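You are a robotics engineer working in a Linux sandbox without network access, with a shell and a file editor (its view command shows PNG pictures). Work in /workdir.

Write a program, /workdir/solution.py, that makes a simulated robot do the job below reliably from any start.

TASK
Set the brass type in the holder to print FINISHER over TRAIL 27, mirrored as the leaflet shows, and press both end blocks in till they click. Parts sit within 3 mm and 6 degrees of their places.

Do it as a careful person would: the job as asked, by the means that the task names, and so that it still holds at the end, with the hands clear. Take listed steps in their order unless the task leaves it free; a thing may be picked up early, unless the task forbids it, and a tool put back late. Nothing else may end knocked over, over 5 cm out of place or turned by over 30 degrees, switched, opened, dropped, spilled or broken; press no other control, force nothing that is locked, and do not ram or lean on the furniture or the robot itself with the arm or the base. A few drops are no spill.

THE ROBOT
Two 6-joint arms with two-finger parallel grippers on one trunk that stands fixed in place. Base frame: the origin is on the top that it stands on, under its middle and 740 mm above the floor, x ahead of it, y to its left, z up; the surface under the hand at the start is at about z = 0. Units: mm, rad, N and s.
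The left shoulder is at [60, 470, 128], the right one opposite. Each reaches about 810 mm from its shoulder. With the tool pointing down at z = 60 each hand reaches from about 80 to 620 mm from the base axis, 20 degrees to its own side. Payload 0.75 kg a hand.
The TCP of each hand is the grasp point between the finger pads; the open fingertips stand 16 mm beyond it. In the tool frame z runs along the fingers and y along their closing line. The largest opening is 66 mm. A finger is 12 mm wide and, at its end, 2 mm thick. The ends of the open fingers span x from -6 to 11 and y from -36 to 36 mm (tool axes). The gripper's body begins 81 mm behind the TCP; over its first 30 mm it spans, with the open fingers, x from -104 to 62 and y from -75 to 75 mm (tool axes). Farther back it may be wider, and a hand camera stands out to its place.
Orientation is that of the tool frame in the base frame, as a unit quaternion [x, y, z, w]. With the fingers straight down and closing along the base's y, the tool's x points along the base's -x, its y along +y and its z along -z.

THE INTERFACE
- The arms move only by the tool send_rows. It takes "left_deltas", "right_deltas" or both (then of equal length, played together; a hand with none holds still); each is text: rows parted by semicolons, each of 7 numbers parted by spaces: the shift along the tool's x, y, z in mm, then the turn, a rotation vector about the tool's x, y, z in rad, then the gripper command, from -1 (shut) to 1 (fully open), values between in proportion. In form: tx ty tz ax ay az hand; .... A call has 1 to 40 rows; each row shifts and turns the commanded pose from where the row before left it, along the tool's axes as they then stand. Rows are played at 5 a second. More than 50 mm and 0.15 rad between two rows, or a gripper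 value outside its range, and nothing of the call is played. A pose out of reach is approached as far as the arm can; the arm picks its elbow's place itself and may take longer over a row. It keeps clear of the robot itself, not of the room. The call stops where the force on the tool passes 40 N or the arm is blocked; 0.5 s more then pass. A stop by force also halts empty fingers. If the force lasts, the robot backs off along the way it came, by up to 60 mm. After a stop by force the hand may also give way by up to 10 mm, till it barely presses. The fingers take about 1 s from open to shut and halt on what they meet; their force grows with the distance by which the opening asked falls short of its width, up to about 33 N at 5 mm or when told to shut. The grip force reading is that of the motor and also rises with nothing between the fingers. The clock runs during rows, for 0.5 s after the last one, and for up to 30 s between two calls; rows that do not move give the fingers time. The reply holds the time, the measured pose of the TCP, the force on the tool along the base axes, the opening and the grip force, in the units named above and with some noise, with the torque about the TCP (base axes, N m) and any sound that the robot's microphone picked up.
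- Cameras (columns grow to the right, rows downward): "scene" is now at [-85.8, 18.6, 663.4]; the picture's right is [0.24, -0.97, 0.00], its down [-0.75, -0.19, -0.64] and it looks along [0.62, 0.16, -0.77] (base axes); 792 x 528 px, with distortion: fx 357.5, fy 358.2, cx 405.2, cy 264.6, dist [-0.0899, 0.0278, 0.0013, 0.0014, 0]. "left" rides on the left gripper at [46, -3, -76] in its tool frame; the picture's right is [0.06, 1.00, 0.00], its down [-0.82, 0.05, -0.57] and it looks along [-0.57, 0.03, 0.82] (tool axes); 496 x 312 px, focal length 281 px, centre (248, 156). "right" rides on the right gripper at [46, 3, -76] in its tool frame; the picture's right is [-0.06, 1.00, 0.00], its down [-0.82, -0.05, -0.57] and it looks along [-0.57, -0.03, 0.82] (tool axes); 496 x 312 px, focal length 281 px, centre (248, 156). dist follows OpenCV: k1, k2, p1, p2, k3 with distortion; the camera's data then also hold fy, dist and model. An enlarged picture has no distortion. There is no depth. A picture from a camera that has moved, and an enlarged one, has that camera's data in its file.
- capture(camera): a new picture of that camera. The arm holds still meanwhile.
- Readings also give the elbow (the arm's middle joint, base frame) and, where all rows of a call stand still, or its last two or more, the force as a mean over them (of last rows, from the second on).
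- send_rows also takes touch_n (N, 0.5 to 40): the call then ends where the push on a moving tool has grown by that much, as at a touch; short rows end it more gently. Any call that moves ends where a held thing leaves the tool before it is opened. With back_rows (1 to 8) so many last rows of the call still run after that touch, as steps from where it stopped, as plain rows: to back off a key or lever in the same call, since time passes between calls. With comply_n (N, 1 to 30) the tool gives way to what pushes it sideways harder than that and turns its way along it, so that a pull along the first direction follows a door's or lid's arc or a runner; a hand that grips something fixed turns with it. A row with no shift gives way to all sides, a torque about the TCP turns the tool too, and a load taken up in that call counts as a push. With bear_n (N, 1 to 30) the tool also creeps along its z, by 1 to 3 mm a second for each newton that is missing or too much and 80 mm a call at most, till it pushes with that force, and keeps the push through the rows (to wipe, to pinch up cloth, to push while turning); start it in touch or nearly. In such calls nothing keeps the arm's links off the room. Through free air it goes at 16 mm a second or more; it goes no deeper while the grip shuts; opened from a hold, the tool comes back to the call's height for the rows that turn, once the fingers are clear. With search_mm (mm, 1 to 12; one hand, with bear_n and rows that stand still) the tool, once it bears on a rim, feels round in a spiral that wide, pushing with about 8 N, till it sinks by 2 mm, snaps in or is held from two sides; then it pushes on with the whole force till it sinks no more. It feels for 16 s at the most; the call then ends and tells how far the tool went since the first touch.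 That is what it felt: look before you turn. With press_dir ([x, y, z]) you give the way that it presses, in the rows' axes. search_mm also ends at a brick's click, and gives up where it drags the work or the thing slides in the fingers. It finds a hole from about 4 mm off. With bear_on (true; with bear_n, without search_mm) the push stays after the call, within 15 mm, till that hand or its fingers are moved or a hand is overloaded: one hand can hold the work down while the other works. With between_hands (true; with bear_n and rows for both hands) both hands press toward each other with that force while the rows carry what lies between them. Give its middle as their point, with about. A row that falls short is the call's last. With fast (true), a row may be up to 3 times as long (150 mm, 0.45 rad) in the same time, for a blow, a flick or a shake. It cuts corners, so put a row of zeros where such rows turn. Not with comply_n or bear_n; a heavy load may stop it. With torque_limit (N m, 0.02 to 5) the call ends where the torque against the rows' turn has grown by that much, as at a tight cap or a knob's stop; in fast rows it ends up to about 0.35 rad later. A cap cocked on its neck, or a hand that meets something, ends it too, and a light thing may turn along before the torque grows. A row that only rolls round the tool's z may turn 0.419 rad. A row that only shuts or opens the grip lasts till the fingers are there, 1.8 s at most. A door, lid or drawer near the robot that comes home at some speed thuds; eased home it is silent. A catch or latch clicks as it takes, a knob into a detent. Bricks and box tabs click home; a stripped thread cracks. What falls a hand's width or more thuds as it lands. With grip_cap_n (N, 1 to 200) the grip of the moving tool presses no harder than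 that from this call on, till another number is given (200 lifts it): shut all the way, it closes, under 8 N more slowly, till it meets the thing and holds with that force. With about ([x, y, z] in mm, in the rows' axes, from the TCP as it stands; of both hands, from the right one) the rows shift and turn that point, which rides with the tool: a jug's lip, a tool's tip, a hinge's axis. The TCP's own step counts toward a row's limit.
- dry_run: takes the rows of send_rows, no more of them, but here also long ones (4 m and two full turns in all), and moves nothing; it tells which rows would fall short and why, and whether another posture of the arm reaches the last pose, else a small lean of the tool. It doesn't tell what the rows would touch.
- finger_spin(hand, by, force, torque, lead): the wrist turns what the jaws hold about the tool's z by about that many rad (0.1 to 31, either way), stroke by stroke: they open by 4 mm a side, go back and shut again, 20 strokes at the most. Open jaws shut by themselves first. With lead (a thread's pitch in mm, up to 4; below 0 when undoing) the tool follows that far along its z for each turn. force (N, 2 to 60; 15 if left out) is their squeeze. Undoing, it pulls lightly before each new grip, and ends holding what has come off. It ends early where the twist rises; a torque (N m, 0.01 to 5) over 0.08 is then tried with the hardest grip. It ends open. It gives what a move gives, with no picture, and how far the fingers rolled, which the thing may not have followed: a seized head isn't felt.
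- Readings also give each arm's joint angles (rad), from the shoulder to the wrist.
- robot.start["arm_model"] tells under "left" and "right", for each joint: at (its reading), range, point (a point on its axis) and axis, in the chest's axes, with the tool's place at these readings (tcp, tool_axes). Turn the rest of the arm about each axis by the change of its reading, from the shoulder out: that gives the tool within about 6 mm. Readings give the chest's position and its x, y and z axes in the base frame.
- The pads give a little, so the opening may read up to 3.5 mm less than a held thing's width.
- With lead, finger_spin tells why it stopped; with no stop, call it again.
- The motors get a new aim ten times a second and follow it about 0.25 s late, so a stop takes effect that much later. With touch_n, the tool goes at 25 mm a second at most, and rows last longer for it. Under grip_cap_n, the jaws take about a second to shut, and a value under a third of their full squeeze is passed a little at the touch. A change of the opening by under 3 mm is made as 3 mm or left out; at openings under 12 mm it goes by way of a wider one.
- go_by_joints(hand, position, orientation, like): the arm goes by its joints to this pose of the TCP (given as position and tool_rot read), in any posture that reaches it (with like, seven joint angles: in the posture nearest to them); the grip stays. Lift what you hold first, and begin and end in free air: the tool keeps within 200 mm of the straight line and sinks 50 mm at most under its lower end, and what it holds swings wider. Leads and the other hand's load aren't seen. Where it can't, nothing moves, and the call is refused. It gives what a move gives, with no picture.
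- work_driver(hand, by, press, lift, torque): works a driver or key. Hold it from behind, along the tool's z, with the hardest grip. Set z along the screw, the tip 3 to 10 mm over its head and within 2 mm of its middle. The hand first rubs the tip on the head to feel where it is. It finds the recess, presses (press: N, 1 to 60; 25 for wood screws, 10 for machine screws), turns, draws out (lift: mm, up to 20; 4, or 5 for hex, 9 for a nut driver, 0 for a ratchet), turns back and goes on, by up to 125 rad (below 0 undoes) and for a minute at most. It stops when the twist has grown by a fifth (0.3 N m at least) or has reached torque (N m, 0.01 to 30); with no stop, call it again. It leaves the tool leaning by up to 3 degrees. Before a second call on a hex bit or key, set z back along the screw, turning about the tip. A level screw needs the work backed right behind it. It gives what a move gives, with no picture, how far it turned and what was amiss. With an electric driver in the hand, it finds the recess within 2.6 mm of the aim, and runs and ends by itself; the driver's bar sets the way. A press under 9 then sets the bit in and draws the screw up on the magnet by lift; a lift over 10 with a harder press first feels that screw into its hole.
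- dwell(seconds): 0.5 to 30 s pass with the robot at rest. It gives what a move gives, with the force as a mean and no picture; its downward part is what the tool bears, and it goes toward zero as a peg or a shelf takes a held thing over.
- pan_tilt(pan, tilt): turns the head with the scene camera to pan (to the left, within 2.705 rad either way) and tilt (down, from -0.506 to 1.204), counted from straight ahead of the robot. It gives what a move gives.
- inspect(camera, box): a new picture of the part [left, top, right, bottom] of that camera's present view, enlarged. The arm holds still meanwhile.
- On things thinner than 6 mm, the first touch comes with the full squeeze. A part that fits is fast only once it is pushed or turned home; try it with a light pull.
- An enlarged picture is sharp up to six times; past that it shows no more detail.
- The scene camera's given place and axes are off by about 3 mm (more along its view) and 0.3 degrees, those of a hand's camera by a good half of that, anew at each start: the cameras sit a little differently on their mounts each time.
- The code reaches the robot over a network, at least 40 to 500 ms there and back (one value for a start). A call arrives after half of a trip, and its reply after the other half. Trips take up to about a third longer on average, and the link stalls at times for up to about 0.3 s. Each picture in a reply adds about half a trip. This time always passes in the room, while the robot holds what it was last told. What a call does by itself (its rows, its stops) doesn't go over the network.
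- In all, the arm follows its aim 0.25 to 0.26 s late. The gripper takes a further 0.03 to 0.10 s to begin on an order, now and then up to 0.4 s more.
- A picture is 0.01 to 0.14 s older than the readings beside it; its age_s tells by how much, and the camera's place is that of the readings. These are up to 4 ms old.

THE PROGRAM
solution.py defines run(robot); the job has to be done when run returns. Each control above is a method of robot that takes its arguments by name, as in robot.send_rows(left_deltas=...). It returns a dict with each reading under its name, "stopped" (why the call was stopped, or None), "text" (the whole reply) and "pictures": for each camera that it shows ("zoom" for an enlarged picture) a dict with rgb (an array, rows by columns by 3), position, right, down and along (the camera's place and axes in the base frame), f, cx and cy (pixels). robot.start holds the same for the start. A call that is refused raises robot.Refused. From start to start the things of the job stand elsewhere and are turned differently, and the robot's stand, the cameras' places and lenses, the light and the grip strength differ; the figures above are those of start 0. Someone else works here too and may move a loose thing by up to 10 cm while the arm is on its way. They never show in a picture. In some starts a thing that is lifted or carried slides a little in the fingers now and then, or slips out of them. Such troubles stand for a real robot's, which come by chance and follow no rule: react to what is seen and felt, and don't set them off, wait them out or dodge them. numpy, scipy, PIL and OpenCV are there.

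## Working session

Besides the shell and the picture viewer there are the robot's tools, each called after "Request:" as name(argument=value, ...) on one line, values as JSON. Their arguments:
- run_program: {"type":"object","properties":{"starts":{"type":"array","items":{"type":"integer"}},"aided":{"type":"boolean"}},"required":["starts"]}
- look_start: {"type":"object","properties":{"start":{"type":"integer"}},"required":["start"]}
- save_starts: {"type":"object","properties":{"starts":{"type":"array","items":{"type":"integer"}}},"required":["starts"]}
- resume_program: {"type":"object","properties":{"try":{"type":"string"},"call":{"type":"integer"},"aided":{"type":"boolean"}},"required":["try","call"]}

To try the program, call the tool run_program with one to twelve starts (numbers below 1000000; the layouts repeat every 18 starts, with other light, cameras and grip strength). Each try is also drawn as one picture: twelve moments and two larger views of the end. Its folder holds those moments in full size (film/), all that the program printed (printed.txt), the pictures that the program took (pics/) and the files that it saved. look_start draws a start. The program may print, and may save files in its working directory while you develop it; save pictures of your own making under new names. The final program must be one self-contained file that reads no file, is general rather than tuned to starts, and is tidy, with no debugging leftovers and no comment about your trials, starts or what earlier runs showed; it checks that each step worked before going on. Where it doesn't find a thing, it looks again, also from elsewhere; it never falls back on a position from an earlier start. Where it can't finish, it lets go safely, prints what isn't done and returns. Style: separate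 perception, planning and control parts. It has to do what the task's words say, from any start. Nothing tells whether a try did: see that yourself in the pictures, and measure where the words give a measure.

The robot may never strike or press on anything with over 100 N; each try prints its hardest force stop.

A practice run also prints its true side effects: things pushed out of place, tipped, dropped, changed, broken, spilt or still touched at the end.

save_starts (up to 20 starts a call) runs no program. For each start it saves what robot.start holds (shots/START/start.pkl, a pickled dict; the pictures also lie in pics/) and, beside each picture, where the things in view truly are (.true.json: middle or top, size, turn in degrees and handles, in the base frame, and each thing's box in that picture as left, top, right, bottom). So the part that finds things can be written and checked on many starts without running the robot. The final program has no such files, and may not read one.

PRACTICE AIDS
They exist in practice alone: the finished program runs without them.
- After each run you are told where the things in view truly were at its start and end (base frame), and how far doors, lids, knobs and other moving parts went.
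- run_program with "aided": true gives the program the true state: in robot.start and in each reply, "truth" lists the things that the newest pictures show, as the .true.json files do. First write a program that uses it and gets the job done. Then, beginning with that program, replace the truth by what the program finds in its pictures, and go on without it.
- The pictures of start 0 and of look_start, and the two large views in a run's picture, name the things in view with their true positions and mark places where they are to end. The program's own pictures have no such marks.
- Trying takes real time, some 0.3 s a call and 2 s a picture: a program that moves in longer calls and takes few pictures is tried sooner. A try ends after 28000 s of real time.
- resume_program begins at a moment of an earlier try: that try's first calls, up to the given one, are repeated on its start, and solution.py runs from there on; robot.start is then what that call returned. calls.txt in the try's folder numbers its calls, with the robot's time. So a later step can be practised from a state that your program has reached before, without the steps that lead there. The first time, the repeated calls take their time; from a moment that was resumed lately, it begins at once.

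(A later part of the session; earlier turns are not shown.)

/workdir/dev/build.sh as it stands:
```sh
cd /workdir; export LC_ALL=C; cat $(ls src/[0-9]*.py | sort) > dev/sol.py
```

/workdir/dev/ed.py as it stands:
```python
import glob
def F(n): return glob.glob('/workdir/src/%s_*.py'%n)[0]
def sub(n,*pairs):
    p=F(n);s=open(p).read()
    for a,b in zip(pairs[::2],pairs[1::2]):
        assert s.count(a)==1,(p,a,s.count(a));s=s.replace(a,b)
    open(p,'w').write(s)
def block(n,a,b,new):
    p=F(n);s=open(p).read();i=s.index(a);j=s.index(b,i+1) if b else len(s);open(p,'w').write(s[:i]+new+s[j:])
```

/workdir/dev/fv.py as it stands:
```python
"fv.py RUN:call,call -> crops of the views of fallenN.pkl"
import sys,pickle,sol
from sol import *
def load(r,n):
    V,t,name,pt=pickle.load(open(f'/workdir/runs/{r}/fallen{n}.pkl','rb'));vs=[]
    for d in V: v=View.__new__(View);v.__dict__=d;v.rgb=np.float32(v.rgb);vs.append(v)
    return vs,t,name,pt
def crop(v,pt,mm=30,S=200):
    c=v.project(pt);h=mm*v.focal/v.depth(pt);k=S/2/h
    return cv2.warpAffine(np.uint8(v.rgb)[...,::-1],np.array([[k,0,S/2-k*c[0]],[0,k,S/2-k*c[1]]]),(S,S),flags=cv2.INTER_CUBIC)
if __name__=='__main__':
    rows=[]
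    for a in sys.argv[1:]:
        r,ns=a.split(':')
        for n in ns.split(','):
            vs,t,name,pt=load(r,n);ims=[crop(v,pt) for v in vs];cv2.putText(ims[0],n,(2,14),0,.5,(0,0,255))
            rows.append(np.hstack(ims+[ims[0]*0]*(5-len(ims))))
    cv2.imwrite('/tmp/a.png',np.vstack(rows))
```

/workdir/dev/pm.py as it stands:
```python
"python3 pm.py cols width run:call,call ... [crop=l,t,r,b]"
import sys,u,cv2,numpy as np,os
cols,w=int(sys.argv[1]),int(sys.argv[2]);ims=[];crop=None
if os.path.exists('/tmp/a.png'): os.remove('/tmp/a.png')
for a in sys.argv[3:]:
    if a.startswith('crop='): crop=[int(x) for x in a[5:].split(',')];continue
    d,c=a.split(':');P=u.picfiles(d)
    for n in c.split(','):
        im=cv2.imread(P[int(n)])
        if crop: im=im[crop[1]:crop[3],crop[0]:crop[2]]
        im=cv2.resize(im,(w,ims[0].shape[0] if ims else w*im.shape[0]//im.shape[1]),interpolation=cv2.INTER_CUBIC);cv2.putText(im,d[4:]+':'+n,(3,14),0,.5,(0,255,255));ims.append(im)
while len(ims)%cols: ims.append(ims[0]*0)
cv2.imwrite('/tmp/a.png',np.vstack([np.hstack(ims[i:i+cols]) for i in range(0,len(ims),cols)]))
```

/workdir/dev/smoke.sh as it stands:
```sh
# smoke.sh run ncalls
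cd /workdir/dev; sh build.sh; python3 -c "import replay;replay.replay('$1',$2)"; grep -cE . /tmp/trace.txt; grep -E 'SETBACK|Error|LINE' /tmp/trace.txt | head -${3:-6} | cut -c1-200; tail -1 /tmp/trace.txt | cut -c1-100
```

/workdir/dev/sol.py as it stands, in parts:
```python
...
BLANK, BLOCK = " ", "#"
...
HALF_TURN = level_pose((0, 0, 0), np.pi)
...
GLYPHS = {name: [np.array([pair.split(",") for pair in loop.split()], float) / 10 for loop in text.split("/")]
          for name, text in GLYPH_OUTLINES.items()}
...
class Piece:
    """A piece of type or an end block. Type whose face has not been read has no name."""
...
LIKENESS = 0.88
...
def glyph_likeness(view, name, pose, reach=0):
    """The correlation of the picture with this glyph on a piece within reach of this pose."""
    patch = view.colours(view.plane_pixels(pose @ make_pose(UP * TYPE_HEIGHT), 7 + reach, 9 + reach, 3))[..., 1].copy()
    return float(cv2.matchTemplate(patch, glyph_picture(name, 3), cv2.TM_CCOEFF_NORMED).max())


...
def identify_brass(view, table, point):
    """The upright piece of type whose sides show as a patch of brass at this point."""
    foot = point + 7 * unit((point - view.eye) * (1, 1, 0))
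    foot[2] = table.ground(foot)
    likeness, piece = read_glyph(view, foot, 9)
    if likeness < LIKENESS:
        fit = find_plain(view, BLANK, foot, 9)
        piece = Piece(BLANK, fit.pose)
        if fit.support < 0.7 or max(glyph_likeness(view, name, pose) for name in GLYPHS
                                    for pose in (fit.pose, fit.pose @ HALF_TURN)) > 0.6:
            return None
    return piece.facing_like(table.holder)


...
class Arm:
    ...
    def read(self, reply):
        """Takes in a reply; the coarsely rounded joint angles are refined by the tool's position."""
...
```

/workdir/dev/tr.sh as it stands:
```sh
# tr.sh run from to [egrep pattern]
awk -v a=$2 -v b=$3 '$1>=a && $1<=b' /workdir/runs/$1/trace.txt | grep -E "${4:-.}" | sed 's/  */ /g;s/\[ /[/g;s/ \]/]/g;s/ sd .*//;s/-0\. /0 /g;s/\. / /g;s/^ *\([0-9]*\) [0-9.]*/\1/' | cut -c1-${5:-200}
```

View /tmp/a.png

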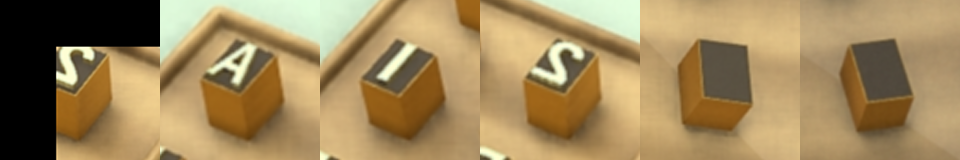

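```bash
cd /workdir/dev; cat > /tmp/e.py <<'EOF'
from ed import *
sub(4,'''        piece = Piece(BLANK, fit.pose)
        if fit.support < 0.7 or max(glyph_likeness(view, name, pose) for name in GLYPHS
                                    for pose in (fit.pose, fit.pose @ HALF_TURN)) > 0.6:
            return None
''','''        poses = (fit.pose, fit.pose @ HALF_TURN)
        if fit.support > 0.7 and all(glyph_likeness(view, name, pose) < 0.6 for name in GLYPHS for pose in poses):
            piece = Piece(BLANK, fit.pose)
        elif likeness < LIKENESS - 0.05:
            return None
''','foot = point + 7 * unit','foot = point + 6 * unit')
EOF
python3 -c "exec(open('/tmp/e.py').read())"; sh smoke.sh 024_start25 120; cp sol.py sol_025.py
```

```text
Setback: the F has slipped out of the fingers.
diverged 78 send_rows inspect
76
  51    0.0 SETBACK the F has slipped out of the fingers
  77    0.0   glide l [256.4  28.5  50. ] miss [ 2.8  0.4  0.4 -0.2 -9.6  0.4] F18
```

Request:
run_program(starts=[25,27,28,29,30,31])

```text
start 25: the program ran to its end; ended at 2005 s after 1202 calls; force stops 0; side effects: none; picture: runs/025_start25/film.png
truly, at the start (base frame, mm): letter f type middle [203.0, -120.0, 18.0], turned -93.0 degrees; letter i type middle [338.0, 376.0, 18.0], turned -116.0 degrees; letter n type middle [273.0, 358.0, 18.0], turned -116.0 degrees; letter i type middle [152.0, -163.0, 18.0], turned -93.0 degrees; letter s type middle [251.0, -167.0, 18.0], turned -93.0 degrees; letter h type middle [363.0, 313.0, 18.0], turned -116.0 degrees; letter e type middle [199.0, -210.0, 18.0], turned -93.0 degrees; letter r type middle [298.0, 295.0, 18.0], turned -116.0 degrees; letter t type middle [253.0, 317.0, 18.0], turned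 -116.0 degrees; letter r type middle [253.0, -123.0, 18.0], turned -93.0 degrees; letter a type middle [383.0, 354.0, 18.0], turned -116.0 degrees; letter i type middle [149.0, -208.0, 18.0], turned -93.0 degrees; letter l type middle [318.0, 335.0, 18.0], turned -116.0 degrees; blank space type middle [201.0, -165.0, 17.0], turned -93.0 degrees; figure two type middle [343.0, 273.0, 18.0], turned -116.0 degrees; figure seven type middle [154.0, -118.0, 18.0], turned -93.0 degrees
truly, at the end (base frame, mm): letter f type middle [307.0, 7.0, 34.0], turned -90.0 degrees; letter i type middle [253.0, 52.0, 34.0], turned -90.0 degrees; letter n type middle [307.0, 37.0, 34.0], turned -90.0 degrees; letter i type middle [307.0, 22.0, 34.0], turned -90.0 degrees; letter s type middle [307.0, 67.0, 34.0], turned -90.0 degrees; letter h type middle [307.0, 82.0, 34.0], turned -90.0 degrees; letter e type middle [307.0, 97.0, 34.0], turned -90.0 degrees; letter r type middle [307.0, 113.0, 34.0], turned -90.0 degrees; letter t type middle [253.0, 7.0, 34.0], turned -90.0 degrees; letter r type middle [253.0, 22.0, 34.0], turned -90.0 degrees; letter a type middle [253.0, 37.0, 34.0], turned -90.0 degrees; letter i type middle [307.0, 52.0, 34.0], turned -90.0 degrees; letter l type middle [253.0, 67.0, 34.0], turned -90.0 degrees; blank space type middle [253.0, 82.0, 33.0], turned -90.0 degrees; figure two type middle [253.0, 97.0, 34.0], turned -90.0 degrees; figure seven type middle [253.0, 113.0, 34.0], turned -89.0 degrees
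Both lines are set and both end blocks h

start 27: the program ran to its end; ended at 1713 s after 1020 calls; force stops 0; side effects: none; picture: runs/025_start27/film.png
truly, at the start (base frame, mm): letter f type middle [281.0, -44.0, 18.0], turned -72.0 degrees; letter i type middle [379.0, 467.0, 18.0], turned -91.0 degrees; letter n type middle [328.0, 423.0, 18.0], turned -91.0 degrees; letter i type middle [248.0, -102.0, 18.0], turned -72.0 degrees; letter s type middle [343.0, -71.0, 18.0], turned -72.0 degrees; letter h type middle [428.0, 421.0, 18.0], turned -91.0 degrees; letter e type middle [309.0, -130.0, 18.0], turned -72.0 degrees; letter r type middle [377.0, 377.0, 18.0], turned -91.0 degrees; letter t type middle [327.0, 378.0, 18.0], turned -91.0 degrees; letter r type middle [329.0, -29.0, 18.0], turned -72.0 degrees; letter a type middle [429.0, 466.0, 18.0], turned -91.0 degrees; letter i type middle [262.0, -145.0, 18.0], turned -72.0 degrees; letter l type middle [378.0, 422.0, 18.0], turned -91.0 degrees; blank space type middle [295.0, -87.0, 17.0], turned -72.0 degrees; figure two type middle [427.0, 376.0, 18.0], turned -91.0 degrees; figure seven type middle [234.0, -60.0, 18.0], turned -72.0 degrees
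truly, at the end (base frame, mm): letter f type middle [407.0, 107.0, 34.0], turned -90.0 degrees; letter i type middle [407.0, 152.0, 34.0], turned -90.0 degrees; letter n type middle [407.0, 137.0, 34.0], turned -90.0 degrees; letter i type middle [407.0, 122.0, 34.0], turned -90.0 degrees; letter s type middle [407.0, 167.0, 34.0], turned -90.0 degrees; letter h type middle [407.0, 182.0, 34.0], turned -90.0 degrees; letter e type middle [407.0, 197.0, 34.0], turned -90.0 degrees; letter r type middle [407.0, 213.0, 34.0], turned -90.0 degrees; letter t type middle [353.0, 107.0, 34.0], turned -90.0 degrees; letter r type middle [353.0, 122.0, 34.0], turned -90.0 degrees; letter a type middle [353.0, 137.0, 34.0], turned -90.0 degrees; letter i type middle [353.0, 152.0, 34.0], turned -90.0 degrees; letter l type middle [353.0, 167.0, 34.0], turned -90.0 degrees; blank space type middle [353.0, 182.0, 33.0], turned -90.0 degrees; figure two type middle [353.0, 197.0, 34.0], turned -90.0 degrees; figure seven type middle [353.0, 212.0, 34.0], turned -90.0 degrees
Both lines are set and both end blocks h

start 28: the program ran to its end; ended at 1989 s after 1103 calls; force stops 0; side effects: none; picture: runs/025_start28/film.png
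truly, at the start (base frame, mm): letter f type middle [229.0, -81.0, 18.0], turned -119.0 degrees; letter i type middle [358.0, 306.0, 18.0], turned -115.0 degrees; letter n type middle [294.0, 287.0, 18.0], turned -115.0 degrees; letter i type middle [163.0, -96.0, 18.0], turned -119.0 degrees; letter s type middle [251.0, -145.0, 18.0], turned -119.0 degrees; letter h type middle [385.0, 244.0, 18.0], turned -115.0 degrees; letter e type middle [185.0, -160.0, 18.0], turned -119.0 degrees; letter r type middle [320.0, 225.0, 18.0], turned -115.0 degrees; letter t type middle [275.0, 246.0, 18.0], turned -115.0 degrees; letter r type middle [273.0, -105.0, 18.0], turned -119.0 degrees; letter a type middle [404.0, 285.0, 18.0], turned -115.0 degrees; letter i type middle [142.0, -136.0, 18.0], turned -119.0 degrees; letter l type middle [339.0, 266.0, 18.0], turned -115.0 degrees; blank space type middle [207.0, -120.0, 17.0], turned -119.0 degrees; figure two type middle [365.0, 204.0, 18.0], turned -115.0 degrees; figure seven type middle [185.0, -57.0, 18.0], turned -119.0 degrees
truly, at the end (base frame, mm): letter f type middle [307.0, 7.0, 34.0], turned -90.0 degrees; letter i type middle [253.0, 52.0, 34.0], turned -90.0 degrees; letter n type middle [307.0, 37.0, 34.0], turned -90.0 degrees; letter i type middle [307.0, 22.0, 34.0], turned -90.0 degrees; letter s type middle [307.0, 67.0, 34.0], turned -90.0 degrees; letter h type middle [307.0, 82.0, 34.0], turned -90.0 degrees; letter e type middle [307.0, 97.0, 34.0], turned -90.0 degrees; letter r type middle [307.0, 113.0, 34.0], turned -89.0 degrees; letter t type middle [253.0, 7.0, 34.0], turned -90.0 degrees; letter r type middle [253.0, 22.0, 34.0], turned -90.0 degrees; letter a type middle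 [253.0, 37.0, 34.0], turned -90.0 degrees; letter i type middle [307.0, 52.0, 34.0], turned -90.0 degrees; letter l type middle [253.0, 67.0, 34.0], turned -90.0 degrees; blank space type middle [253.0, 82.0, 33.0], turned -90.0 degrees; figure two type middle [253.0, 97.0, 34.0], turned -90.0 degrees; figure seven type middle [253.0, 112.0, 34.0], turned -90.0 degrees
Both lines are set and both end blocks h

start 29: the program ran to its end; ended at 1222 s after 625 calls; force stops 0; side effects: none; picture: runs/025_start29/film.png
truly, at the start (base frame, mm): letter f type middle [386.0, -44.0, 18.0], turned -86.0 degrees; letter i type middle [336.0, 440.0, 18.0], turned -78.0 degrees; letter n type middle [296.0, 386.0, 18.0], turned -78.0 degrees; letter i type middle [339.0, -92.0, 18.0], turned -86.0 degrees; letter s type middle [438.0, -85.0, 18.0], turned -86.0 degrees; letter h type middle [394.0, 406.0, 18.0], turned -78.0 degrees; letter e type middle [391.0, -134.0, 18.0], turned -86.0 degrees; letter r type middle [354.0, 352.0, 18.0], turned -78.0 degrees; letter t type middle [306.0, 342.0, 18.0], turned -78.0 degrees; letter r type middle [436.0, -40.0, 18.0], turned -86.0 degrees; letter a type middle [385.0, 450.0, 18.0], turned -78.0 degrees; letter i type middle [342.0, -137.0, 18.0], turned -86.0 degrees; letter l type middle [345.0, 396.0, 18.0], turned -78.0 degrees; blank space type middle [389.0, -89.0, 17.0], turned -86.0 degrees; figure two type middle [403.0, 362.0, 18.0], turned -78.0 degrees; figure seven type middle [336.0, -47.0, 18.0], turned -86.0 degrees
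truly, at the end (base frame, mm): letter f type middle [407.0, 107.0, 34.0], turned -90.0 degrees; letter i type middle [407.0, 152.0, 34.0], turned -90.0 degrees; letter n type middle [407.0, 137.0, 34.0], turned -90.0 degrees; letter i type middle [407.0, 122.0, 34.0], turned -90.0 degrees; letter s type middle [407.0, 167.0, 34.0], turned -90.0 degrees; letter h type middle [409.0, 186.0, 36.0], turned -100.0 degrees; letter e type middle [391.0, -133.0, 18.0], turned -86.0 degrees; letter r type middle [354.0, 352.0, 18.0], turned -78.0 degrees; letter t type middle [306.0, 342.0, 18.0], turned -78.0 degrees; letter r type middle [436.0, -40.0, 18.0], turned -86.0 degrees; letter a type middle [385.0, 450.0, 18.0], turned -78.0 degrees; letter i type middle [342.0, -137.0, 18.0], turned -86.0 degrees; letter l type middle [345.0, 396.0, 18.0], turned -78.0 degrees; blank space type middle [389.0, -89.0, 17.0], turned -86.0 degrees; figure two type middle [403.0, 362.0, 18.0], turned -78.0 degrees; figure seven type middle [336.0, -47.0, 18.0], turned -86.0 degrees
Not done: "HER" of the line "FINISHER" i

start 30: the program ran to its end; ended at 3582 s after 1433 calls; force stops 0; side effects: none; picture: runs/025_start30/film.png
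truly, at the start (base frame, mm): letter f type middle [402.0, -38.0, 18.0], turned -122.0 degrees; letter i type middle [329.0, 428.0, 18.0], turned -84.0 degrees; letter n type middle [284.0, 378.0, 18.0], turned -84.0 degrees; letter i type middle [336.0, -50.0, 18.0], turned -122.0 degrees; letter s type middle [421.0, -103.0, 18.0], turned -122.0 degrees; letter h type middle [384.0, 389.0, 18.0], turned -84.0 degrees; letter e type middle [355.0, -115.0, 18.0], turned -122.0 degrees; letter r type middle [339.0, 338.0, 18.0], turned -84.0 degrees; letter t type middle [289.0, 333.0, 18.0], turned -84.0 degrees; letter r type middle [445.0, -64.0, 18.0], turned -122.0 degrees; letter a type middle [379.0, 433.0, 18.0], turned -84.0 degrees; letter i type middle [313.0, -89.0, 18.0], turned -122.0 degrees; letter l type middle [334.0, 383.0, 18.0], turned -84.0 degrees; blank space type middle [379.0, -77.0, 17.0], turned -122.0 degrees; figure two type middle [389.0, 344.0, 18.0], turned -84.0 degrees; figure seven type middle [360.0, -12.0, 18.0], turned -122.0 degrees
truly, at the end (base frame, mm): letter f type middle [407.0, 107.0, 34.0], turned -90.0 degrees; letter i type middle [360.0, 292.0, 10.0], turned 169.0 degrees; letter n type middle [407.0, 137.0, 34.0], turned -90.0 degrees; letter i type middle [407.0, 122.0, 34.0], turned -90.0 degrees; letter s type middle [422.0, -103.0, 18.0], turned -122.0 degrees; letter h type middle [384.0, 389.0, 18.0], turned -84.0 degrees; letter e type middle [355.0, -115.0, 18.0], turned -122.0 degrees; letter r type middle [339.0, 338.0, 18.0], turned -84.0 degrees; letter t type middle [289.0, 333.0, 18.0], turned -84.0 degrees; letter r type middle [445.0, -64.0, 18.0], turned -122.0 degrees; letter a type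 middle [379.0, 433.0, 18.0], turned -84.0 degrees; letter i type middle [141.0, -55.0, 12.0], turned -90.0 degrees; letter l type middle [334.0, 383.0, 18.0], turned -84.0 degrees; blank space type middle [379.0, -77.0, 17.0], turned -122.0 degrees; figure two type middle [389.0, 344.0, 18.0], turned -84.0 degrees; figure seven type middle [360.0, -12.0, 18.0], turned -122.0 degrees
Not done: "ISHER" of the line "FINISHER"

start 31: the program ran to its end; ended at 3766 s after 1501 calls; force stops 0; side effects: none; picture: runs/025_start31/film.png
truly, at the start (base frame, mm): letter f type middle [402.0, -61.0, 18.0], turned -92.0 degrees; letter i type middle [365.0, 457.0, 18.0], turned -62.0 degrees; letter n type middle [342.0, 393.0, 18.0], turned -62.0 degrees; letter i type middle [351.0, -104.0, 18.0], turned -92.0 degrees; letter s type middle [450.0, -108.0, 18.0], turned -92.0 degrees; letter h type middle [431.0, 441.0, 18.0], turned -62.0 degrees; letter e type middle [399.0, -151.0, 18.0], turned -92.0 degrees; letter r type middle [408.0, 377.0, 18.0], turned -62.0 degrees; letter t type middle [364.0, 354.0, 18.0], turned -62.0 degrees; letter r type middle [452.0, -63.0, 18.0], turned -92.0 degrees; letter a type middle [409.0, 480.0, 18.0], turned -62.0 degrees; letter i type middle [349.0, -149.0, 18.0], turned -92.0 degrees; letter l type middle [387.0, 417.0, 18.0], turned -62.0 degrees; blank space type middle [401.0, -106.0, 17.0], turned -92.0 degrees; figure two type middle [452.0, 401.0, 18.0], turned -62.0 degrees; figure seven type middle [352.0, -59.0, 18.0], turned -92.0 degrees
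truly, at the end (base frame, mm): letter f type middle [401.0, -12.0, 8.0], turned 151.0 degrees; letter i type middle [365.0, 457.0, 18.0], turned -62.0 degrees; letter n type middle [342.0, 393.0, 18.0], turned -62.0 degrees; letter i type middle [351.0, -104.0, 18.0], turned -92.0 degrees; letter s type middle [450.0, -108.0, 18.0], turned -92.0 degrees; letter h type middle [431.0, 441.0, 18.0], turned -62.0 degrees; letter e type middle [399.0, -151.0, 18.0], turned -92.0 degrees; letter r type middle [408.0, 377.0, 18.0], turned -62.0 degrees; letter t type middle [364.0, 354.0, 18.0], turned -62.0 degrees; letter r type middle [452.0, -63.0, 18.0], turned -92.0 degrees; letter a type middle [409.0, 480.0, 18.0], turned -62.0 degrees; letter i type middle [349.0, -149.0, 18.0], turned -92.0 degrees; letter l type middle [387.0, 417.0, 18.0], turned -62.0 degrees; blank space type middle [401.0, -106.0, 17.0], turned -92.0 degrees; figure two type middle [452.0, 401.0, 18.0], turned -62.0 degrees; figure seven type middle [352.0, -59.0, 18.0], turned -92.0 degrees
Not done: "FINISHER" of the line "FINISH
```

```bash
cd /workdir/dev; for s in 29 30 31; do echo; echo == $s; python3 ev.py 025_start$s | cut -c1-220; done
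```

```text
== 29
rF>220,-0,0 p-0/-0; 
25 slip F: 51:v5 1.00 ?@319,16,8 u1,0,0.1 l?>280,144,3 p37/-30; 90:st F@279,146,10 lF>set p-0/0; 
159 slip N: 183:st N@295,380,16 lN>set p-0/0; 
214 slip I: 235:st I@335,431,16 lI>set p-0/0; 
308 slip H: 330:v5 0.86 ?@407,180,34 u0,-0.8,0.6 planF3.8s 
330 a piece has fallen where no hand can take it: 348:v5 0.85 ?@407,180,34 u0,0.8,0.6 planF3.9s 
348 a piece has fallen where no hand can take it: 369:v5 0.85 ?@407,180,34 u0,-0.8,0.6 planF4.7s 
369 a piece has fallen where no hand can take it: 389:v5 0.85 ?@407,180,34 u0,0.8,0.6 planF4.2s 
389 a piece has fallen where no hand can take it: 410:v5 0.85 ?@407,180,34 u0,-0.8,0.6 planF4.6s 
410 a piece has fallen where no hand can take it: 430:v5 0.86 ?@407,180,34 u0,-0.8,0.6 planF4.3s 
430 a piece has fallen where no hand can take it: 448:v5 0.85 ?@407,180,34 u0,0.8,0.6 planF4.2s 
448 a piece has fallen where no hand can take it: 467:v5 0.86 ?@407,180,34 u0,0.8,0.6 planF4.0s 
467 a piece has fallen where no hand can take it: 486:v5 0.86 ?@407,180,34 u0,-0.8,0.6 planF4.0s 
486 a piece has fallen where no hand can take it: 505:v5 0.86 ?@407,180,34 u0,0.8,0.6 planF4.0s 
505 a piece has fallen where no hand can take it: 525:v5 0.85 ?@407,180,34 u0,0.8,0.6 planF4.3s 
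525 a piece has fallen where no hand can take it: 545:v5 0.86 ?@407,180,34 u0,-0.8,0.6 planF4.9s 
545 a piece has fallen where no hand can take it: 564:v5 0.85 ?@407,180,34 u0,-0.8,0.6 planF3.9s 
564 a piece has fallen where no hand can take it: 583:v5 0.85 ?@408,180,34 u0,-0.8,0.6 planF5.0s 
583 a piece has fallen where no hand can take it: 603:v5 0.85 ?@407,180,34 u0,-0.8,0.6 planF5.5s 
603 a piece has fallen where no hand can take it: 623:v5 0.85 ?@407,180,34 u0,0.8,0.6 planF4.6s 
623 a piece has fallen where no hand can take it:

== 30
rF>200,20,0 p10/10; 
150 slip I: 173:v5 1.11 ?@213,104,8 u-1,0,0 l?>280,104,3 p41/-30; 213:st I@280,101,10 lI>set p0/0; 
225 slip I: 250:v5 1.07 ?@280,7,8 u1,0,0 r?>140,-56,3 p-40/30; 292:st I@139,-56,10 lI>set p-0/0; 
305 slip I: 327:v4 1.07 ?@357,292,10 u0.9,0.3,0 327:v4 0.25 335:v3 0.85 2@386,344,15 u0,0,1 335:v3 0.27 348:v4 0.30 361:v4 0.40 373:v2 1.07 T@286,333,15 u0,0,1 373:v2 0.32 
377 there is no free way for the hand: 379:st L@328,382,10 379:v1 0.78 R@346,349,29 u0,0.2,1 379:v1 0.65 
385 there is no free way for the hand: 387:v2 1.02 A@375,434,15 u0,0,1 387:v2 0.70 ?@376,398,18 u-0.6,0.2,-0.8 387:v2 0.50 
391 there is no free way for the hand: 398:v2 0.53 425:v2 0.74 R@337,338,16 u0.1,0,1 425:v2 0.34 planF2.8s planF5.2s planF4.8s 
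439 a piece has fallen where no hand can take it: 
455 there is no free way for the hand: 457:v3 0.82 A@376,434,16 u0,0,1 457:v3 0.61 
461 there is no free way for the hand: 468:v3 0.98 H@381,389,15 u0,0,1 468:v3 0.27 477:v3 0.91 2@386,344,15 u0,0,1 477:v3 0.40 489:v4 1.16 ?@357,292,10 u-0.9,-0.3,0 489:v4 0.30 502:v4 0.28 515:v4 0.42 
525 there is no free way for the hand: 527:st L@327,381,10 527:st T@327,376,10 527:v1 0.82 ?@348,350,26 u0.7,0.7,0 527:st T@327,376,10 527:v1 0.71 ?@310,350,35 u-0.3,-0.7,-0.7 527:st T@327,376,10 527:v1 0.67 ?@303,409,40
527 a piece has fallen where no hand can take it: 546:v4 1.06 ?@357,291,10 u-0.9,-0.3,0 546:v4 0.23 554:v3 0.86 2@386,344,15 u0,0,1 554:v3 0.26 567:v4 0.29 580:v4 0.42 592:v2 1.10 T@286,333,15 u0,0,1 592:v2 0.31 
596 there is no free way for the hand: 598:st L@327,382,10 598:v1 0.83 ?@349,350,26 u-0.7,0.7,0 598:v1 0.49 
604 there is no free way for the hand: 606:v2 1.02 A@376,434,14 u0,0,1 606:v2 0.70 ?@376,399,18 u0.6,-0.2,-0.8 606:v2 0.47 
610 there is no free way for the hand: 617:v2 0.52 644:v2 0.55 planF2.7s planF2.8s planF5.5s planF5.6s planF6.1s planF5.0s 
658 a piece has fallen where no hand can take it: 674:v3 0.85 2@386,344,15 u0,0,1 674:v3 0.29 685:v4 1.16 ?@357,291,10 u0.9,0.3,0 685:v4 0.31 698:v4 0.30 711:v4 0.41 723:v2 1.09 T@286,333,15 u0,0,1 723:v2 0.31 
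727 there is no free way for the hand: 729:st L@328,382,10 729:v1 0.83 ?@349,350,26 u0.7,-0.7,0 729:v1 0.65 
735 there is no free way for the hand: 737:v2 1.03 A@376,434,15 u0,0,1 737:v2 0.69 ?@375,400,20 u-0.6,0.2,-0.8 737:v2 0.48 
741 there is no free way for the hand: 748:v2 0.68 H@380,389,15 u0,0,1 planF2.8s planF3.7s planF6.0s planF5.2s planF4.8s planF4.4s planF4.8s 
748 a piece has fallen where no hand can take it: 771:v4 1.06 ?@357,291,10 u-0.9,-0.3,0 771:v4 0.24 779:v3 0.84 2@386,344,15 u0,0,1 779:v3 0.29 792:v4 0.31 805:v4 0.42 
818 there is no free way for the hand: 820:v2 1.03 A@376,434,15 u0,0,1 820:v2 0.69 ?@376,400,19 u-0.6,0.2,-0.8 820:v2 0.49 826:v2 1.08 T@286,333,15 u0,0,1 826:v2 0.33 
830 there is no free way for the hand: 832:st L@328,381,10 832:v1 0.81 ?@350,350,28 u-0.7,0.7,0 832:v1 0.65 ?@299,409,40 u0.8,0.6,-0.1 planF2.5s planF3.2s planF3.0s planF6.5s planF5.8s planF5.0s planF5.5s 
832 a piece has fallen where no hand can take it: 
846 there is no free way for the hand: 848:v3 0.89 A@375,433,15 u0,0,1 848:v3 0.45 
852 there is no free way for the hand: 859:v3 0.99 H@380,389,15 u0,0,1 859:v3 0.26 867:v3 0.87 2@386,344,15 u0,0,1 867:v3 0.34 879:v4 1.16 ?@357,292,10 u0.9,0.3,0 879:v4 0.31 892:v4 0.31 905:v4 0.42 917:v2 1.09 T@286,333
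921 there is no free way for the hand: 923:st L@327,381,10 923:v1 0.84 ?@348,349,27 u0.7,-0.7,0 923:v1 0.67 ?@305,410,42 u0.8,-0.1,-0.6 planF2.6s planF2.7s planF5.3s planF5.4s planF5.1s 
923 a piece has fallen where no hand can take it: 
936 there is no free way for the hand: 943:v3 0.93 H@381,389,16 u0,0,1 943:v3 0.38 955:v4 1.16 ?@357,292,10 u0.9,0.3,0 955:v4 0.30 968:v4 0.31 981:v4 0.41 
994 there is no free way for the hand: 996:v2 1.02 A@376,433,15 u0,0,1 996:v2 0.46 1002:v2 1.08 T@286,333,15 u0,0,1 1002:v2 0.31 
1006 there is no free way for the hand: 1009:st L@327,381,10 1009:v1 0.85 ?@348,349,25 u0.7,-0.7,0 1009:v1 0.67 ?@297,408,35 u0.8,0.6,-0.1 planF2.9s planF3.7s planF7.0s planF6.7s planF6.9s 
1009 a piece has fallen where no hand can take it: 1024:v3 0.85 2@386,344,15 u0,0,1 1024:v3 0.27 1036:v4 1.16 ?@357,292,10 u0.9,0.3,0 1036:v4 0.31 1049:v4 0.30 1062:v4 0.41 1074:v2 1.08 T@287,333,15 u0,0,1 1074:v2 0.31 
1078 there is no free way for the hand: 1081:st L@328,381,10 1081:v1 0.78 R@346,348,28 u0,0.1,1 1081:v1 0.52 
1087 there is no free way for the hand: 1089:v2 1.03 A@376,434,15 u0,0,1 1089:v2 0.69 ?@376,399,18 u0.6,-0.2,-0.8 1089:v2 0.50 
1093 there is no free way for the hand: 1100:v2 0.54 planF2.5s planF4.9s planF4.7s 
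1129 a piece has fallen where no hand can take it: 1150:v4 1.07 ?@357,292,10 u0.9,0.3,0 1150:v4 0.24 1158:v3 0.83 2@386,344,15 u0,0,1 1158:v3 0.28 1171:v4 0.31 1184:v4 0.42 1196:v2 1.09 T@287,333,15 u0,0,1 1196:v2 0.32 
1200 there is no free way for the hand: 1202:st L@328,381,10 1202:v1 0.82 ?@348,350,26 u0.7,0.7,0 1202:v1 0.66 ?@296,408,38 u-0.8,0.1,-0.6 1202:v1 0.31 
1208 there is no free way for the hand: 1210:v2 1.03 A@376,434,15 u0,0,1 1210:v2 0.68 ?@375,400,20 u-0.6,0.2,-0.7 planF2.1s planF2.4s planF2.4s planF4.5s planF4.6s planF4.7s planF4.5s 
1210 a piece has fallen where no hand can take it: 1228:v4 1.03 ?@357,292,10 u0.9,0.3,0 1228:v4 0.23 1236:v3 0.85 2@386,344,15 u0,0,1 1236:v3 0.29 1249:v4 0.29 1262:v4 0.41 
1272 there is no free way for the hand: 1274:st L@328,381,10 1274:st T@328,377,10 1274:v1 0.81 R@345,348,27 u0,0.1,1 1274:st T@328,377,10 1274:v1 0.72 ?@311,351,35 u-0.3,-0.7,-0.7 1274:st T@328,377,10 1274:v1 0.67 ?@302,
1280 there is no free way for the hand: 1282:v2 1.03 A@375,433,14 u0,0,1 1282:v2 0.70 ?@375,399,18 u0.6,-0.2,-0.8 planF3.5s planF3.5s planF4.1s planF8.9s planF8.5s planF8.4s planF7.8s 
1282 a piece has fallen where no hand can take it: 1301:v4 1.06 ?@357,292,10 u0.9,0.3,0 1301:v4 0.23 1309:v3 0.85 2@386,344,15 u0,0,1 1309:v3 0.28 1322:v4 0.32 1335:v4 0.42 
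1348 there is no free way for the hand: 1350:v2 1.02 A@376,433,14 u0,0,1 1350:v2 0.70 ?@376,399,18 u0.6,-0.2,-0.8 1350:v2 0.49 1356:st T@286,338,10 1356:v2 0.34 
1360 there is no free way for the hand: 1362:st L@328,381,10 1362:v1 0.82 ?@348,349,26 u0.7,-0.7,0 1362:v1 0.66 ?@300,408,38 u0.8,-0.1,-0.6 planF3.7s planF4.0s planF3.9s planF6.8s planF9.5s planF8.4s planF6.5s 
1362 a piece has fallen where no hand can take it: 1376:v3 0.84 2@386,344,15 u0,0,1 1376:v3 0.27 1387:v4 1.16 ?@357,292,10 u0.9,0.3,0 1387:v4 0.31 1400:v4 0.32 1413:v4 0.41 
1423 there is no free way for the hand: 1425:st L@328,381,10 1425:st T@328,376,10 1425:v1 0.82 ?@350,351,28 u-0.7,0.7,0 1425:st T@328,376,10 1425:v1 0.71 ?@312,351,36 u-0.3,-0.7,-0.7 1425:st T@328,376,10 1425:v1 0.66 ?@2
1431 there is no free way for the hand: 1433:v2 1.04 A@375,434,15 u0,0,1 1433:v2 0.67 ?@374,402,23 u0.6,-0.2,-0.8 planF3.5s planF3.8s planF4.2s planF4.6s planF8.1s planF6.6s planF8.3s planF7.5s 
1433 a piece has fallen where no hand can take it:

== 31
rF>280,-0,0 p-0/-0; 
29 slip F: 49:st F@383,-48,16 rF>160,-0,0 p-0/-0; 
51 the F is not where it was: 70:st F@418,-73,16 rF>280,-0,0 p-0/-0; 
82 slip F: 104:st F@417,-72,16 rF>160,-0,0 p-0/-0; 
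136 slip F: 153:v3 0.76 7@355,-54,17 u0,0,1 153:v3 0.30 163:v4 1.04 I@353,-99,17 u0,0,1 163:v4 0.24 177:v4 0.39 190:v4 0.41 
197 there is no free way for the hand: 199:v1 1.40 ?@402,-98,13 u0.7,0,-0.7 199:v1 0.79 ?@404,-120,35 u0,0.8,-0.5 199:v1 0.62 210:v2 1.13 S@453,-103,17 u0,0,1 210:v2 0.92 ?@455,-65,15 u0.7,0,-0.8 210:v2 0.30 221:v2 1.14 
249 a piece has fallen where no hand can take it: 267:v3 0.75 7@355,-54,17 u0,0,1 267:v3 0.31 277:v4 1.03 I@353,-100,17 u0,0,1 277:v4 0.23 291:v4 0.40 304:v4 0.40 
311 there is no free way for the hand: 313:v1 1.43 ?@402,-97,13 u0.7,0,-0.7 313:v1 0.82 ?@402,-95,12 u-0.6,0.8,0 324:v2 1.13 S@453,-103,16 u0,0,1 324:v2 0.97 ?@454,-63,14 u0.7,0,-0.7 324:v2 0.35 335:v2 1.15 ?@405,-7,8 u-
363 a piece has fallen where no hand can take it: 380:v3 0.74 7@355,-55,16 u0,0,1 380:v3 0.28 390:v4 1.04 I@353,-99,17 u0,0,1 390:v4 0.23 404:v4 0.44 417:v4 0.39 
424 there is no free way for the hand: 426:v1 1.42 ?@402,-98,13 u-0.7,0,-0.7 426:v1 0.83 ?@400,-124,12 u0.9,0,-0.5 426:v1 0.65 437:v2 1.10 S@453,-103,17 u0,0,1 437:v2 0.95 ?@455,-64,15 u-0.7,0,-0.7 437:v2 0.35 448:v2 1.1
476 a piece has fallen where no hand can take it: 493:v3 0.75 7@355,-55,16 u0,0,1 493:v3 0.29 503:v4 1.02 I@352,-99,18 u0,0,1 503:v4 0.22 517:v4 0.39 530:v4 0.39 
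537 there is no free way for the hand: 539:v1 1.44 ?@402,-97,13 u-0.7,0,-0.7 539:v1 0.81 ?@402,-99,14 u0.6,0.1,0.8 550:v2 1.11 S@453,-103,16 u0,0,1 550:v2 0.93 ?@454,-65,15 u0.7,0,-0.7 550:v2 0.34 561:v2 1.16 ?@405,-7,8 
589 a piece has fallen where no hand can take it: 606:v3 0.76 7@355,-54,17 u0,0,1 606:v3 0.29 616:v4 1.01 I@353,-100,18 u0,0,1 616:v4 0.22 630:v4 0.45 643:v4 0.40 
650 there is no free way for the hand: 652:v1 1.45 ?@402,-96,12 u-0.7,0.7,0 652:v1 0.83 ?@402,-97,13 u0.6,-0.1,-0.8 663:v2 1.12 S@452,-103,16 u0,0,1 663:v2 0.95 ?@454,-64,14 u-0.7,0,-0.7 663:v2 0.34 674:v2 1.15 ?@405,-7,
702 a piece has fallen where no hand can take it: 720:v3 0.76 7@355,-54,17 u0,0,1 720:v3 0.30 730:v4 1.04 I@353,-99,17 u0,0,1 730:v4 0.22 744:v4 0.43 757:v4 0.39 
764 there is no free way for the hand: 766:v1 1.45 ?@403,-99,13 u-0.7,0,-0.7 766:v1 0.80 ?@403,-98,13 u-0.6,0,-0.8 777:v2 1.13 S@452,-103,16 u0,0,1 777:v2 0.95 ?@454,-64,13 u0.7,0,-0.7 777:v2 0.30 788:v2 1.15 ?@405,-7,8 
816 a piece has fallen where no hand can take it: 832:v3 0.74 7@354,-55,17 u0,0,1 832:v3 0.30 842:v4 1.04 I@353,-99,17 u0,0,1 842:v4 0.23 856:v4 0.44 869:v4 0.39 
876 there is no free way for the hand: 878:v1 1.46 ?@403,-98,13 u0.7,0,-0.7 878:v1 0.81 ?@402,-98,13 u-0.6,0.1,-0.8 889:v2 1.11 S@452,-104,17 u0,0,1 889:v2 0.96 ?@454,-64,14 u-0.7,0,-0.7 889:v2 0.33 900:v2 1.15 ?@405,-7,
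928 a piece has fallen where no hand can take it: 947:v3 0.75 7@355,-55,17 u0,0,1 947:v3 0.30 957:v4 1.02 I@353,-100,17 u0,0,1 957:v4 0.22 971:v4 0.40 984:v4 0.39 
991 there is no free way for the hand: 993:v1 1.44 ?@403,-100,13 u0.7,0,-0.7 993:v1 0.77 ?@401,-131,13 u0.8,0.1,-0.6 993:v1 0.77 ?@403,-99,13 u0.6,0,0.8 1004:v2 1.12 S@453,-103,16 u0,0,1 1004:v2 0.97 ?@454,-62,13 u-0.7,0
1043 a piece has fallen where no hand can take it: 1060:v3 0.76 7@355,-54,17 u0,0,1 1060:v3 0.31 1070:v4 1.04 I@353,-99,17 u0,0,1 1070:v4 0.23 1084:v4 0.43 1097:v4 0.41 
1104 there is no free way for the hand: 1106:v1 1.42 ?@402,-98,13 u-0.7,0,-0.7 1106:v1 0.79 ?@402,-98,14 u0.6,0.1,0.8 1117:v2 1.12 S@452,-103,16 u0,0,1 1117:v2 0.90 ?@454,-66,15 u-0.7,0,-0.8 1117:v2 0.32 1128:v2 1.15 ?@4
1156 a piece has fallen where no hand can take it: 1175:v3 0.74 7@354,-54,17 u0,0,1 1175:v3 0.30 1185:v4 1.01 I@352,-100,17 u0,0,1 1185:v4 0.22 1199:v4 0.40 1212:v4 0.39 
1219 there is no free way for the hand: 1221:v1 1.45 ?@403,-96,13 u0.7,0,-0.7 1221:v1 0.86 ?@403,-98,13 u-0.6,0,-0.8 1232:v2 1.11 S@452,-103,16 u0,0,1 1232:v2 0.89 ?@454,-66,15 u-0.7,0,-0.8 1232:v2 0.29 1243:v2 1.15 ?@40
1271 a piece has fallen where no hand can take it: 1289:v3 0.74 7@355,-55,17 u0,0,1 1289:v3 0.30 1299:v4 1.04 I@353,-99,17 u0,0,1 1299:v4 0.22 1313:v4 0.45 1326:v4 0.40 
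1333 there is no free way for the hand: 1335:v1 1.41 ?@402,-99,13 u-0.7,0,-0.7 1335:v1 0.90 ?@400,-131,13 u-0.8,-0.1,-0.5 1335:v1 0.72 ?@402,-98,14 u-0.6,-0.1,0.8 1346:v2 1.11 S@453,-103,16 u0,0,1 1346:v2 0.89 ?@455,-66,
1385 a piece has fallen where no hand can take it: 1403:v3 0.74 7@354,-54,17 u0,0,1 1403:v3 0.29 1413:v4 1.04 I@353,-99,17 u0,0,1 1413:v4 0.23 1427:v4 0.40 1440:v4 0.41 
1447 there is no free way for the hand: 1449:v1 1.42 ?@402,-98,13 u-0.7,0,-0.7 1449:v1 0.81 ?@402,-96,13 u-0.6,0,-0.8 1460:v2 1.12 S@453,-103,16 u0,0,1 1460:v2 0.83 ?@454,-68,18 u0.7,0,-0.7 1460:v2 0.35 1471:v2 1.15 ?@40
1499 a piece has fallen where no hand can take it:
```

```bash
cd /workdir/dev; cat replay.py; sh tr.sh 025_start30 305 320 SURVEY 120;  sh tr.sh 025_start31 136 150 SURVEY 120; python3 fv.py 025_start29:330; cp /tmp/a.png /tmp/b.png; python3 pm.py 4 400 025_start30:312,313 025_start31:143,144; python3 -c "
import cv2,numpy as np
a,b=cv2.imread('/tmp/a.png'),cv2.imread('/tmp/b.png');cv2.imwrite('/tmp/a.png',np.vstack([a,cv2.resize(b,(1600,320))]))"; head -5 ../runs/025_start29/calls.txt | cut -c1-150
```

```text
import sys,u,cv2,pickle,wrap
class End(BaseException): pass
class R:
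    class Refused(Exception): pass
    def __init__(s,d,stop=10**9):
        s.start,s.L=u.replies(d);s.P=u.picfiles(d);s.i=0;s.stop=stop
    def __getattr__(s,k):
        def call(**kw):
            if s.i>=len(s.L) or wrap.S.n>=s.stop: raise End()
            k2,kw2,r=s.L[s.i];s.i+=1
            if k2!=k: print('diverged',s.i,k,k2);raise End()
            if isinstance(r,str): raise s.Refused(r)
            wrap.S.n+=1;r=dict(r);r['pictures']={n:dict(p,rgb=cv2.imread(s.P[wrap.S.n])[...,::-1]) for n,p in r['pictures'].items()} if wrap.S.n in s.P else {}
            return r
        return call
def replay(d,stop=10**9):
    wrap.S.n=0;wrap.S.data=[]
    try: wrap.main(R(d,stop),rec=False)
    except End: pass
    return wrap.S.job
if __name__=='__main__':
    for d in sys.argv[1:]: replay(d);pickle.dump(wrap.S.data,open(f'/workdir/runs/{d}/data.pkl','wb'))
316 SURVEY [377.9 170.6] leaf [628.7 242.3 119.2] trays 1 bare 359 strays [(None, 355, 291, 14), (None, 382, 339, 14)] 9
145 SURVEY [383.1 174.6] leaf [619 79.9 119.2] trays 1 bare 408 strays [(None, 342, -57, 14), (None, 345, -99, 14)] 11 '
1 1.9 s go_by_joints
2 2.1 s inspect
3 3.5 s go_by_joints
4 3.6 s inspect
5 3.9 s inspect
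```

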